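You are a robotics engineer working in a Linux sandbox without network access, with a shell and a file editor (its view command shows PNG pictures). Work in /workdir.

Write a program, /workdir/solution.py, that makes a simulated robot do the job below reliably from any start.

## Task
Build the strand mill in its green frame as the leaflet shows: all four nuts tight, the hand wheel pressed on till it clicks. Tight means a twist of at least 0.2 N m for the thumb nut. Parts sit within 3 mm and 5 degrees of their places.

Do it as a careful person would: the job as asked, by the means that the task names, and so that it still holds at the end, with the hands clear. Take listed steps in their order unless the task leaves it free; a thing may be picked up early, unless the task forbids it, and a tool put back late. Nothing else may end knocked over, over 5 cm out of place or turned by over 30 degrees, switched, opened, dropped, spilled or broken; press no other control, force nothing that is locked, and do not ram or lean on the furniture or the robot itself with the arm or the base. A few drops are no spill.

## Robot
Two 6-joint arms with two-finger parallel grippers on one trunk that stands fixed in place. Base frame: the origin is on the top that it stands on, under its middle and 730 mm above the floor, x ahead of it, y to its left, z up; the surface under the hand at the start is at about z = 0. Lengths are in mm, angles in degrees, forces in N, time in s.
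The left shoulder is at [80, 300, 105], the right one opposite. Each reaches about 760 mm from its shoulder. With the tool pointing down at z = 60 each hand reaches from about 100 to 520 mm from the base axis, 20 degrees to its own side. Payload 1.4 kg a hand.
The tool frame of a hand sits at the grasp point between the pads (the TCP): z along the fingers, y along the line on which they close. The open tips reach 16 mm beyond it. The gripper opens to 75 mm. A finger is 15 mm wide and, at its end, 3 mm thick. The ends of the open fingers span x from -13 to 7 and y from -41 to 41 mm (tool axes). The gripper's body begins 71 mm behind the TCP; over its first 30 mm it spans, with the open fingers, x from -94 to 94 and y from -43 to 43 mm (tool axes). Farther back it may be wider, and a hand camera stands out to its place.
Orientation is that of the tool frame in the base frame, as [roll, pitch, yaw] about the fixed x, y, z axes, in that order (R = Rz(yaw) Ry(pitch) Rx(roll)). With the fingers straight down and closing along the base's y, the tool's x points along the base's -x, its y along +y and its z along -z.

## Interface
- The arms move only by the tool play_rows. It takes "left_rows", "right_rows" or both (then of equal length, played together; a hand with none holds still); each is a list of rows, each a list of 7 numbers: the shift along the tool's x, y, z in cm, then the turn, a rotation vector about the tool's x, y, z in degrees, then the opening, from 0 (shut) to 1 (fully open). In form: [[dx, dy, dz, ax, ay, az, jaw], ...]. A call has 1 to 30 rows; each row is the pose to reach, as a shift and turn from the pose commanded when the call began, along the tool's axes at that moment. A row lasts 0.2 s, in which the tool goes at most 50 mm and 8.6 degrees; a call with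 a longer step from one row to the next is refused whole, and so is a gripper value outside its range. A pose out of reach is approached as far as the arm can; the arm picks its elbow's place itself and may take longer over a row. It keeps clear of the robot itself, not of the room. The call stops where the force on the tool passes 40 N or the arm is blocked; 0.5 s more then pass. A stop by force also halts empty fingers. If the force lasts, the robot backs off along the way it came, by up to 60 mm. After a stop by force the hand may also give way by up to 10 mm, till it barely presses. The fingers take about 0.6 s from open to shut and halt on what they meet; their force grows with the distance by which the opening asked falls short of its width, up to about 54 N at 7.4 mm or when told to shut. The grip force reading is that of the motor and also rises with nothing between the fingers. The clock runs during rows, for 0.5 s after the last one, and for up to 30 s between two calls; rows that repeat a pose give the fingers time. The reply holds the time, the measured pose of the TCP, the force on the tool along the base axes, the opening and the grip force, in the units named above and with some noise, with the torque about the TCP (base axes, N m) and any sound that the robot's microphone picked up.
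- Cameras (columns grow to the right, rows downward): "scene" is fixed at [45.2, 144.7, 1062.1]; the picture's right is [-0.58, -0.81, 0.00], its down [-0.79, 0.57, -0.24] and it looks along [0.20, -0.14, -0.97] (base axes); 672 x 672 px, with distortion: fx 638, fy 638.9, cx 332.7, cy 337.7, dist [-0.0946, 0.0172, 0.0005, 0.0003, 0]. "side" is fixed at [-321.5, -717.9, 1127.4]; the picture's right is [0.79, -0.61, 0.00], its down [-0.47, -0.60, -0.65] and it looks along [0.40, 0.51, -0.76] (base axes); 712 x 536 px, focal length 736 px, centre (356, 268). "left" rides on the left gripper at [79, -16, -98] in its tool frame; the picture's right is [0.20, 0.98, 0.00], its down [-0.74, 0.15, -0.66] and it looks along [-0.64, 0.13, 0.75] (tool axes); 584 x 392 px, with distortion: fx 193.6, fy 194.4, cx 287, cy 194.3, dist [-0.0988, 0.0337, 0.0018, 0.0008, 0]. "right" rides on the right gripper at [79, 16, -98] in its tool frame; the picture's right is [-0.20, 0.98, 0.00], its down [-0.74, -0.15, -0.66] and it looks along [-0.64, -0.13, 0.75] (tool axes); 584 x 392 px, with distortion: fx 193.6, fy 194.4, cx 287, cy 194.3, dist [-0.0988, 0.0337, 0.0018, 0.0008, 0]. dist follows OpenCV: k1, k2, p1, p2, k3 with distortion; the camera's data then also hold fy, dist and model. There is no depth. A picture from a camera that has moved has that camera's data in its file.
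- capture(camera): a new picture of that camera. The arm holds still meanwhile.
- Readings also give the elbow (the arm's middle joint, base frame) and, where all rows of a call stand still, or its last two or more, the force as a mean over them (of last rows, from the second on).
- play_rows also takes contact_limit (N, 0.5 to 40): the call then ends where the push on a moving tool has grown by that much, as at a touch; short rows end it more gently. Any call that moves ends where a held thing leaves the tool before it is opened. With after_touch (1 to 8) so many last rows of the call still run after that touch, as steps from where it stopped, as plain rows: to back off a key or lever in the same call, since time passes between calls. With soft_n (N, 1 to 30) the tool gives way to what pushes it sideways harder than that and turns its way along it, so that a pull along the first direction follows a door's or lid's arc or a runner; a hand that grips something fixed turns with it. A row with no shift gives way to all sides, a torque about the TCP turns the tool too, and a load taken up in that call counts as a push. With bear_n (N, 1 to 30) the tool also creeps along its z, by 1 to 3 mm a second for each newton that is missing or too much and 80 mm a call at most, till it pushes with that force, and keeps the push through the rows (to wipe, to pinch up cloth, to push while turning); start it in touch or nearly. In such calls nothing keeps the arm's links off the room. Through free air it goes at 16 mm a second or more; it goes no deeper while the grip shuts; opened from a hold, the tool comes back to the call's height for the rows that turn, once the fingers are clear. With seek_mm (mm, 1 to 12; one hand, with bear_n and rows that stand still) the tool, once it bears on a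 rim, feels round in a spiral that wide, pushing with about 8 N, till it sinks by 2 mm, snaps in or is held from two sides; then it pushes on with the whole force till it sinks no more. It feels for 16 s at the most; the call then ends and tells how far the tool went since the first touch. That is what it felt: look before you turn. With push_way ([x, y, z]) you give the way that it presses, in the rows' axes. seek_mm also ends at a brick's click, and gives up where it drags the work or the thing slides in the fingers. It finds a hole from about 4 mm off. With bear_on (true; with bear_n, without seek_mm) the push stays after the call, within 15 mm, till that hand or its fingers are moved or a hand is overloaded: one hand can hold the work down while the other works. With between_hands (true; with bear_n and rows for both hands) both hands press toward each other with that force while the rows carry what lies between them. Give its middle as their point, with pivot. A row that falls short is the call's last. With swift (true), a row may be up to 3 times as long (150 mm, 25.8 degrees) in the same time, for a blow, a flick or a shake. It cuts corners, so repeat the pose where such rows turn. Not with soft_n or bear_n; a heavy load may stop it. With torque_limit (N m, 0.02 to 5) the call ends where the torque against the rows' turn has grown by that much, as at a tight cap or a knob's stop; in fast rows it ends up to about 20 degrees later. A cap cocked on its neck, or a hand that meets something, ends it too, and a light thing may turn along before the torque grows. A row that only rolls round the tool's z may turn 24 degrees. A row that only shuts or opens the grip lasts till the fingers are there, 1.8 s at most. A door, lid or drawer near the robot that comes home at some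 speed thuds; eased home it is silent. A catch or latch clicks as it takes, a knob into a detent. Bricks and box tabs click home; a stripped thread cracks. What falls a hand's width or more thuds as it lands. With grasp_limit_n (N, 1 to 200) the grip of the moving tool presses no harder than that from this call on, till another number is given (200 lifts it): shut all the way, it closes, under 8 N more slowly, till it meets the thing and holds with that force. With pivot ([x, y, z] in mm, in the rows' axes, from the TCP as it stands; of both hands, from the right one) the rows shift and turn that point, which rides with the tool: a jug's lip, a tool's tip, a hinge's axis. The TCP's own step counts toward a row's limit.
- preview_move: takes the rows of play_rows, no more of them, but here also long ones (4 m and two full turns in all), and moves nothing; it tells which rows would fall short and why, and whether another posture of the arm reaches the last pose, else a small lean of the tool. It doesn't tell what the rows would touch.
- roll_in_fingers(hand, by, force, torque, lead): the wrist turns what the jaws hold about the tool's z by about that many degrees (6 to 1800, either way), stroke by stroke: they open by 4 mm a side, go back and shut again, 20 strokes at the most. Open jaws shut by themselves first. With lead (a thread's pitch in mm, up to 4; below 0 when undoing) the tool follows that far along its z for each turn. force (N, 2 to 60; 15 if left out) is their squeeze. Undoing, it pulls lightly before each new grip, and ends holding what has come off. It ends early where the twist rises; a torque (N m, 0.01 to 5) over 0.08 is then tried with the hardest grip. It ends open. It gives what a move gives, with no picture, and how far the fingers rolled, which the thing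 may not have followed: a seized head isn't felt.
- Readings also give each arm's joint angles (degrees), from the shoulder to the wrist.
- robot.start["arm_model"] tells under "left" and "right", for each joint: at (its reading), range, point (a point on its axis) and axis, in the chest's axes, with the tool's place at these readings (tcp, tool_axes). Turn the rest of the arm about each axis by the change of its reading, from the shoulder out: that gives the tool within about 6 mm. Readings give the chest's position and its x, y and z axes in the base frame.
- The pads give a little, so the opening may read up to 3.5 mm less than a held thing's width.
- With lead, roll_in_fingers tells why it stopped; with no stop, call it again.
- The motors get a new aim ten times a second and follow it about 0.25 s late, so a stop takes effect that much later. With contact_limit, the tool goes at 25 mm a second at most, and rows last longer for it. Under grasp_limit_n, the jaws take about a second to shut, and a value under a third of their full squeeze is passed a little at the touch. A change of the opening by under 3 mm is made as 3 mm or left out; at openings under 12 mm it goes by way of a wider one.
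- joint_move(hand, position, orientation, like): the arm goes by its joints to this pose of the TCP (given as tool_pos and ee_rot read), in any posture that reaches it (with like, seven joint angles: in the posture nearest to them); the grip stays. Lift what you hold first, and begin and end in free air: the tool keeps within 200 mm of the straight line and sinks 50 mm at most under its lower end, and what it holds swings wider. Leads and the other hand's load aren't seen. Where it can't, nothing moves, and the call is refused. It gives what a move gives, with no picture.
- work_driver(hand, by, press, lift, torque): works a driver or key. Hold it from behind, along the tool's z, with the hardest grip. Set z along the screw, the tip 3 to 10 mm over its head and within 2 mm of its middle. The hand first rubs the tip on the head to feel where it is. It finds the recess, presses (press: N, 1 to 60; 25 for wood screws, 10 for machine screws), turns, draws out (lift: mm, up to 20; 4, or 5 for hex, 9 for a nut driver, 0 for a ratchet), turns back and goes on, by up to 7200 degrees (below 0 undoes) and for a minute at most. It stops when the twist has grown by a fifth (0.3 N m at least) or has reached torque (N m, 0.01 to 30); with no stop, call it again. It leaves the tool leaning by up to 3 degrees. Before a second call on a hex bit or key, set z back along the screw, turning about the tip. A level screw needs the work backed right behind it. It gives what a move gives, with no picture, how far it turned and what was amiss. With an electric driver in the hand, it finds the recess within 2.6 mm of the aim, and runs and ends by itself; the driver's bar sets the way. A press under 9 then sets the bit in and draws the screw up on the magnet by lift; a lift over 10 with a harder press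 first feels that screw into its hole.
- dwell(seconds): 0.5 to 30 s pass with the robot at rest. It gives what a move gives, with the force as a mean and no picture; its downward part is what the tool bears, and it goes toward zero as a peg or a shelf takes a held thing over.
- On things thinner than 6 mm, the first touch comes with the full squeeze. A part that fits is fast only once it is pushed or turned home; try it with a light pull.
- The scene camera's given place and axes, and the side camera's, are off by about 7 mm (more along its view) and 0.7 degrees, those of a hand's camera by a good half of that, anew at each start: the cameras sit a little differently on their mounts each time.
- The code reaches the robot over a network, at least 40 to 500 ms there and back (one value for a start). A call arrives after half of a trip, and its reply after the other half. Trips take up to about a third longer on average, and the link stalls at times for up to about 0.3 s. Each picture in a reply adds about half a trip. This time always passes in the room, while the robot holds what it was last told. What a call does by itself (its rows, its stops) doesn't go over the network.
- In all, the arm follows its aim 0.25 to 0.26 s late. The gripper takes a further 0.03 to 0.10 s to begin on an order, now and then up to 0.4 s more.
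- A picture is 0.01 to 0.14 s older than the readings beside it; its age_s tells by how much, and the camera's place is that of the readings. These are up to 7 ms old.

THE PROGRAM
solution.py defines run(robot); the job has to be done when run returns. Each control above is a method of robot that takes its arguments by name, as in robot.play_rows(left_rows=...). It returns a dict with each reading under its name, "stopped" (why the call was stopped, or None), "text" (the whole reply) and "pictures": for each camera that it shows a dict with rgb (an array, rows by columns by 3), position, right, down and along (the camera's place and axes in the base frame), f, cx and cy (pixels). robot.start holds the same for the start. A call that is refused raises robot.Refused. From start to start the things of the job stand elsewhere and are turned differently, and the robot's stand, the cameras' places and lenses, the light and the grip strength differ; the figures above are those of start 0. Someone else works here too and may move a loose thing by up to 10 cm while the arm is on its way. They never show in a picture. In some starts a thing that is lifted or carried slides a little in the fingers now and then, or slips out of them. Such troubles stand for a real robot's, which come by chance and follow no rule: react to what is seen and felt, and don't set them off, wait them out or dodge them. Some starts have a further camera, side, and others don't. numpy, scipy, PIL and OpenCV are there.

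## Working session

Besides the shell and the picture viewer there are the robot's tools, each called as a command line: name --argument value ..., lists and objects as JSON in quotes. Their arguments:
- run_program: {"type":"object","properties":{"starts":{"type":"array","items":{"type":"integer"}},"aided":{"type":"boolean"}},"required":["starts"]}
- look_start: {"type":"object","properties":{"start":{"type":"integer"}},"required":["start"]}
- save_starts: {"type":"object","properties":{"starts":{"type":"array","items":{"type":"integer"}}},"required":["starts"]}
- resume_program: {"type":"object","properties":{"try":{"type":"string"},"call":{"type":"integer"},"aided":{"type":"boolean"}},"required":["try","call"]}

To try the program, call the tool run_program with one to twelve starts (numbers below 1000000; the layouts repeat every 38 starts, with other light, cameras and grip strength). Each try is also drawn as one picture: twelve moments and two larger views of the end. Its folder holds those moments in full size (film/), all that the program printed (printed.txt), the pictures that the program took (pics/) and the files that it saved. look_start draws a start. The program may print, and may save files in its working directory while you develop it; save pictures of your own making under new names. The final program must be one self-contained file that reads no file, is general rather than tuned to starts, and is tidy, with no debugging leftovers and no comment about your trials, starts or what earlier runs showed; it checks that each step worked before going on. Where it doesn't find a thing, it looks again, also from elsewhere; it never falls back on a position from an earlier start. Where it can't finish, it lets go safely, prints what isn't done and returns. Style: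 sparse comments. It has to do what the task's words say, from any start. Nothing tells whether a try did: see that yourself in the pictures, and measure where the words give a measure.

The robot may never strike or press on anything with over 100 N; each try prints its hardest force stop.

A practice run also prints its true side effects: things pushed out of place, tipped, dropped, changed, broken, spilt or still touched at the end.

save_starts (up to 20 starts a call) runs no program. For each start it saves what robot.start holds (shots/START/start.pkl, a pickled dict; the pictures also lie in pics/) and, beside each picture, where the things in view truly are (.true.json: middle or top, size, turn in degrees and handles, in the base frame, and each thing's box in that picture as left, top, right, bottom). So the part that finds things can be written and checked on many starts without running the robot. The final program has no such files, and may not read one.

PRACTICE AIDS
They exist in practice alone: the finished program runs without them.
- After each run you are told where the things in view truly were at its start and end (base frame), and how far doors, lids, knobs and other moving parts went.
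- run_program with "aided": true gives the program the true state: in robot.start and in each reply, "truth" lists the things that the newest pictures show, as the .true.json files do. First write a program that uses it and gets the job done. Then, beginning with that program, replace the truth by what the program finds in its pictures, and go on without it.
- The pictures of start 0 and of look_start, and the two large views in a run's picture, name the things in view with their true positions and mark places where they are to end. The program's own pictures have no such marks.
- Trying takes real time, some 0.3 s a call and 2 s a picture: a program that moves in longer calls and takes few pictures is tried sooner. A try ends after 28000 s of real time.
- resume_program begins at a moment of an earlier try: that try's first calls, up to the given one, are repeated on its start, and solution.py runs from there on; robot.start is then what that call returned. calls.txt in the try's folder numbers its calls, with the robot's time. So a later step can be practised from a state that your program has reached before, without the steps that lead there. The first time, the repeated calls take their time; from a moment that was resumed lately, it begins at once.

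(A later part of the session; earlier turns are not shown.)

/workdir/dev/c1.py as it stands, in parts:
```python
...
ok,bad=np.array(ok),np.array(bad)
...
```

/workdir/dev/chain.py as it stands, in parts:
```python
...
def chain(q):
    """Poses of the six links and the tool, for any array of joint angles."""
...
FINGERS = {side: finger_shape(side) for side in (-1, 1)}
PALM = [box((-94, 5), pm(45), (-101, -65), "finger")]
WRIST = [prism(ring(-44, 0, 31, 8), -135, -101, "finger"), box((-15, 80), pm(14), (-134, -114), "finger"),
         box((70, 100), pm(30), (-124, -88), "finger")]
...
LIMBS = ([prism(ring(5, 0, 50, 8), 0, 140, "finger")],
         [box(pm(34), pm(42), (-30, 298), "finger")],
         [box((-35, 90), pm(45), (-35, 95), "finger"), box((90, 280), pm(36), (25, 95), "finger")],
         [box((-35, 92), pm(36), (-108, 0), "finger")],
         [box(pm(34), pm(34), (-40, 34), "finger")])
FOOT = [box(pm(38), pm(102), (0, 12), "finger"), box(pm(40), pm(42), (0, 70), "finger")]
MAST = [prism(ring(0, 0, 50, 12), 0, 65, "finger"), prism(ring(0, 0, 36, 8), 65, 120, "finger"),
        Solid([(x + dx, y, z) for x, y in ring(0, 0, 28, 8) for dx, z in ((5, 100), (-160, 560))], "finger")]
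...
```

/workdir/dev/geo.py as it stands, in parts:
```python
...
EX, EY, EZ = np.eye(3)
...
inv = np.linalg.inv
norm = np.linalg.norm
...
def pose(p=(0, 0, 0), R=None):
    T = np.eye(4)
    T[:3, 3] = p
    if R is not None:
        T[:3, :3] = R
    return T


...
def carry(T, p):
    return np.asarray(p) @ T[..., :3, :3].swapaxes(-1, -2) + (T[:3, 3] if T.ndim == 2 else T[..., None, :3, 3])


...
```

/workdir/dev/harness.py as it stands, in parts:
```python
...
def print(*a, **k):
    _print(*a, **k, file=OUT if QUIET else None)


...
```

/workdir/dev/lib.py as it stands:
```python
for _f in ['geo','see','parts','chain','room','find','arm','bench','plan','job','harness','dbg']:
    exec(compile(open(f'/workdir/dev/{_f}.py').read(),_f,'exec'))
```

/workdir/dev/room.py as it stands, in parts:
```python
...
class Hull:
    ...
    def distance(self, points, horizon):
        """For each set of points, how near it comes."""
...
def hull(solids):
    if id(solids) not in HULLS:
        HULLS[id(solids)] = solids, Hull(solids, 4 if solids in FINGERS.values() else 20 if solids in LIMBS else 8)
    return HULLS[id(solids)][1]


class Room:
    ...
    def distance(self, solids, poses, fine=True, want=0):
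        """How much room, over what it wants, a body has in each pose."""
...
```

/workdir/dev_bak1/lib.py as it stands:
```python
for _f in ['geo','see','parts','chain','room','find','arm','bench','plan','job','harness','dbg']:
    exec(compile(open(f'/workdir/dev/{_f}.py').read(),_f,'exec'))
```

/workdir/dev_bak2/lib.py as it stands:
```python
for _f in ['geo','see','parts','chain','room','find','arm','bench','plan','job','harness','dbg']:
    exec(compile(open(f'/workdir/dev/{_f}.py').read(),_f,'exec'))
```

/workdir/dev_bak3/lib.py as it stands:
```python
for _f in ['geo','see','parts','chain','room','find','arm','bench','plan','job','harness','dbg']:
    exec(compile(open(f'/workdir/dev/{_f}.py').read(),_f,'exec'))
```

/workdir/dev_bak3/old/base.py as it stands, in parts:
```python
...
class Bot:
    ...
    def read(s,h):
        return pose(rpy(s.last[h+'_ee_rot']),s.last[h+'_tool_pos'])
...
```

View /workdir/m1.png

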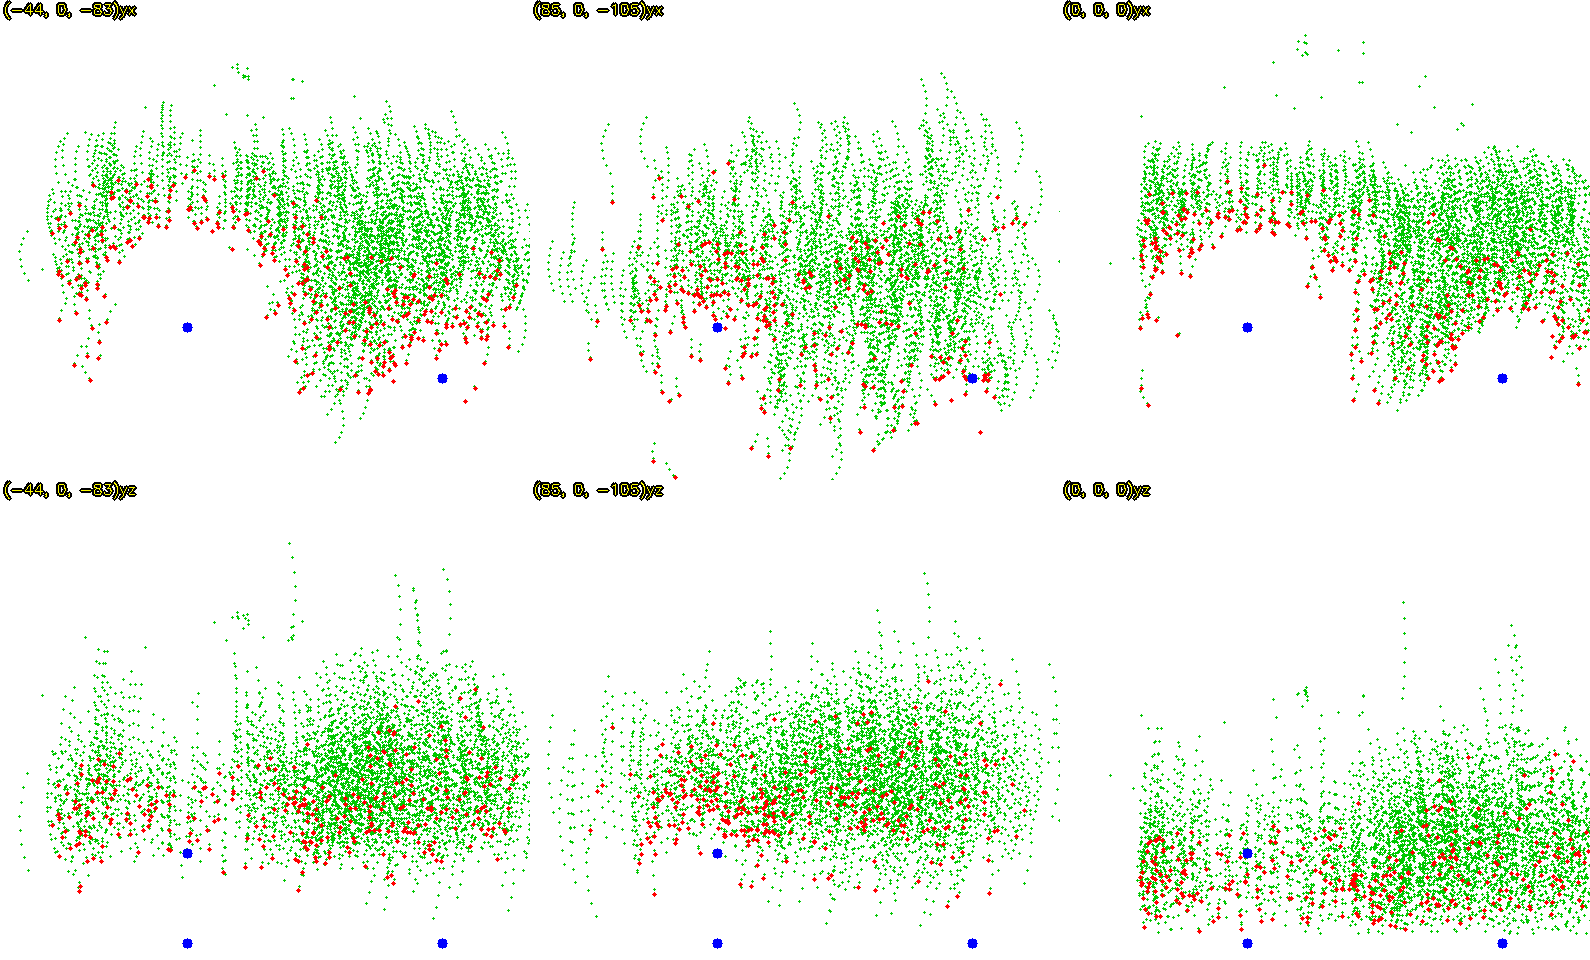

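```bash
cd /workdir/dev && cat > c3.py <<'EOF'
exec(open('c1.py').read().split("if __name__")[0])
def dist(A,TA,B,TB):
    a,b=hull(A),hull(B)
    rel=inv(TB)@TA
    return np.minimum(b.distance(carry(rel,a.wires[True]),200),a.distance(carry(inv(rel),b.wires[True]),200))
def feats(q):
    L=chain(q);T=L[:,6];I=np.tile(np.eye(4),(len(q),1,1));M=I@inv(base)
    mov={'palm':(PALM,T),'wr':([WRIST[0]],T),'cam':(CAM,T),'fL':(FINGERS[1],T@pose(EY*37.5)),'fR':(FINGERS[-1],T@pose(-EY*37.5)),'l3':(LIMBS[3],L[:,3]),'l4':(LIMBS[4],L[:,4]),'l2':(LIMBS[2],L[:,2])}
    fix={'foot':(FOOT,I),'l0':(LIMBS[0],L[:,0]),'l1':(LIMBS[1],L[:,1]),'mast':(MAST,M)}
    return {(a,b):dist(*mov[a],*fix[b]) for a in mov for b in fix if (a,b) not in (('l2','l1'),)}
CAM=WRIST[1:]
E=[]
for a,b,s in edge:
    d=norm(chain(a)[6,:3,3]-chain(b)[6,:3,3]);E.append(b+(a-b)*min(1,s/max(d,1e-3)))
E=np.array(E)
if __name__=='__main__':
    Fo,Fe=feats(ok[::2]),feats(E)
    for k in Fo: print(k,'ok',np.percentile(Fo[k],(0,.3,1,3)).round(),'edge',np.percentile(Fe[k],(0,3,10,25)).round())
    lo={k:np.percentile(Fo[k],.1) for k in Fo}
    M=np.array([Fe[k]-lo[k] for k in Fo]);ks=list(Fo)
    print(collections.Counter(ks[i] for i in M.argmin(0)).most_common(),np.percentile(M.min(0),(5,25,50,75,90,97)))
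    print([(s,round(norm(chain(a)[6,:3,3]-chain(b)[6,:3,3]),1)) for a,b,s in edge[:30]])
EOF
python3 c3.py
```

```text
('palm', 'foot') ok [10. 24. 31. 42.] edge [ 9. 30. 39. 54.]
('palm', 'l0') ok [ 4. 12. 18. 27.] edge [ 4. 12. 18. 33.]
('palm', 'l1') ok [-1.  5. 14. 23.] edge [-0.  8. 18. 30.]
('palm', 'mast') ok [-18.  -6.   1.  11.] edge [-18. -10.  -1.  13.]
('wr', 'foot') ok [32. 47. 58. 69.] edge [33. 58. 71. 87.]
('wr', 'l0') ok [26. 34. 39. 49.] edge [26. 35. 43. 59.]
('wr', 'l1') ok [18. 33. 43. 54.] edge [24. 38. 50. 63.]
('wr', 'mast') ok [-1. 14. 25. 35.] edge [-1. 12. 23. 39.]
('cam', 'foot') ok [-4. 13. 25. 36.] edge [ 4. 21. 33. 54.]
('cam', 'l0') ok [-31. -19.  -5.   4.] edge [-31. -18.  -2.   8.]
('cam', 'l1') ok [-33. -28. -17.  -6.] edge [-34. -27. -13.  -2.]
('cam', 'mast') ok [-24. -21. -14.   1.] edge [-24. -18.  10.  53.]
('fL', 'foot') ok [ 3. 15. 23. 37.] edge [ 5. 21. 32. 54.]
('fL', 'l0') ok [-5.  5. 14. 25.] edge [-5.  5. 29. 56.]
('fL', 'l1') ok [-9.  0.  8. 22.] edge [-9. -1. 21. 47.]
('fL', 'mast') ok [-16.  -8.  -1.   7.] edge [-18.  -9.  -2.  18.]
('fR', 'foot') ok [ 5. 14. 21. 31.] edge [ 4. 16. 25. 46.]
('fR', 'l0') ok [-3.  7. 13. 23.] edge [-7.  6. 14. 50.]
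('fR', 'l1') ok [-7. -2.  7. 19.] edge [-9. -2.  7. 43.]
('fR', 'mast') ok [-4. -1.  7. 16.] edge [-6. -1. 16. 50.]
('l3', 'foot') ok [49. 56. 67. 80.] edge [ 51.  70.  84. 108.]
('l3', 'l0') ok [14. 27. 38. 46.] edge [15. 34. 49. 62.]
('l3', 'l1') ok [21. 34. 45. 57.] edge [26. 45. 54. 67.]
('l3', 'mast') ok [-24. -20.  -9.   8.] edge [-23. -20.  -9.  25.]
('l4', 'foot') ok [37. 47. 58. 70.] edge [37. 60. 73. 93.]
('l4', 'l0') ok [14. 28. 36. 46.] edge [14. 34. 45. 56.]
('l4', 'l1') ok [19. 30. 42. 53.] edge [25. 41. 50. 62.]
('l4', 'mast') ok [-23.  -8.  10.  27.] edge [-23.   3.  17.  35.]
('l2', 'foot') ok [ 49.  88. 110. 126.] edge [ 84. 117. 134. 150.]
('l2', 'l0') ok [16. 50. 68. 80.] edge [57. 76. 85. 97.]
('l2', 'mast') ok [-12.  12.  27.  42.] edge [-4. 17. 33. 57.]
[(('cam', 'l1'), 50), (('fL', 'mast'), 38), (('cam', 'mast'), 29), (('cam', 'l0'), 27), (('palm', 'mast'), 25), (('l3', 'mast'), 20), (('palm', 'l0'), 17), (('fR', 'l0'), 15), (('fR', 'mast'), 15), (('fR', 'foot'), 14), (('fR', 'l1'), 13), (('fL', 'l1'), 10), (('fL', 'l0'), 9), (('cam', 'foot'), 9), (('wr', 'mast'), 6), (('l4', 'mast'), 5), (('fL', 'foot'), 5), (('wr', 'l0'), 5), (('wr', 'foot'), 4), (('l3', 'foot'), 2), (('l4', 'l0'), 2), (('palm', 'foot'), 2), (('palm', 'l1'), 2), (('l4', 'foot'), 1)] [-3.03  1.75  7.36 16.17 26.59 30.55]
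[(8.0, np.float64(6.1)), (8.0, np.float64(6.5)), (5.0, np.float64(6.1)), (5.0, np.float64(6.5)), (7.0, np.float64(6.4)), (4.0, np.float64(5.9)), (7.0, np.float64(6.1)), (7.0, np.float64(5.7)), (6.0, np.float64(6.2)), (9.0, np.float64(6.2)), (9.0, np.float64(6.1)), (4.0, np.float64(6.2)), (5.0, np.float64(6.1)), (4.0, np.float64(6.2)), (8.0, np.float64(6.2)), (4.0, np.float64(6.1)), (7.0, np.float64(5.9)), (9.0, np.float64(7.0)), (7.0, np.float64(6.8)), (9.0, np.float64(6.3)), (5.0, np.float64(6.7)), (6.0, np.float64(6.0)), (6.0, np.float64(6.1)), (5.0, np.float64(6.6)), (3.0, np.float64(6.1)), (5.0, np.float64(6.3)), (4.0, np.float64(6.0)), (4.0, np.float64(6.3)), (6.0, np.float64(6.2)), (5.0, np.float64(6.4))]
```

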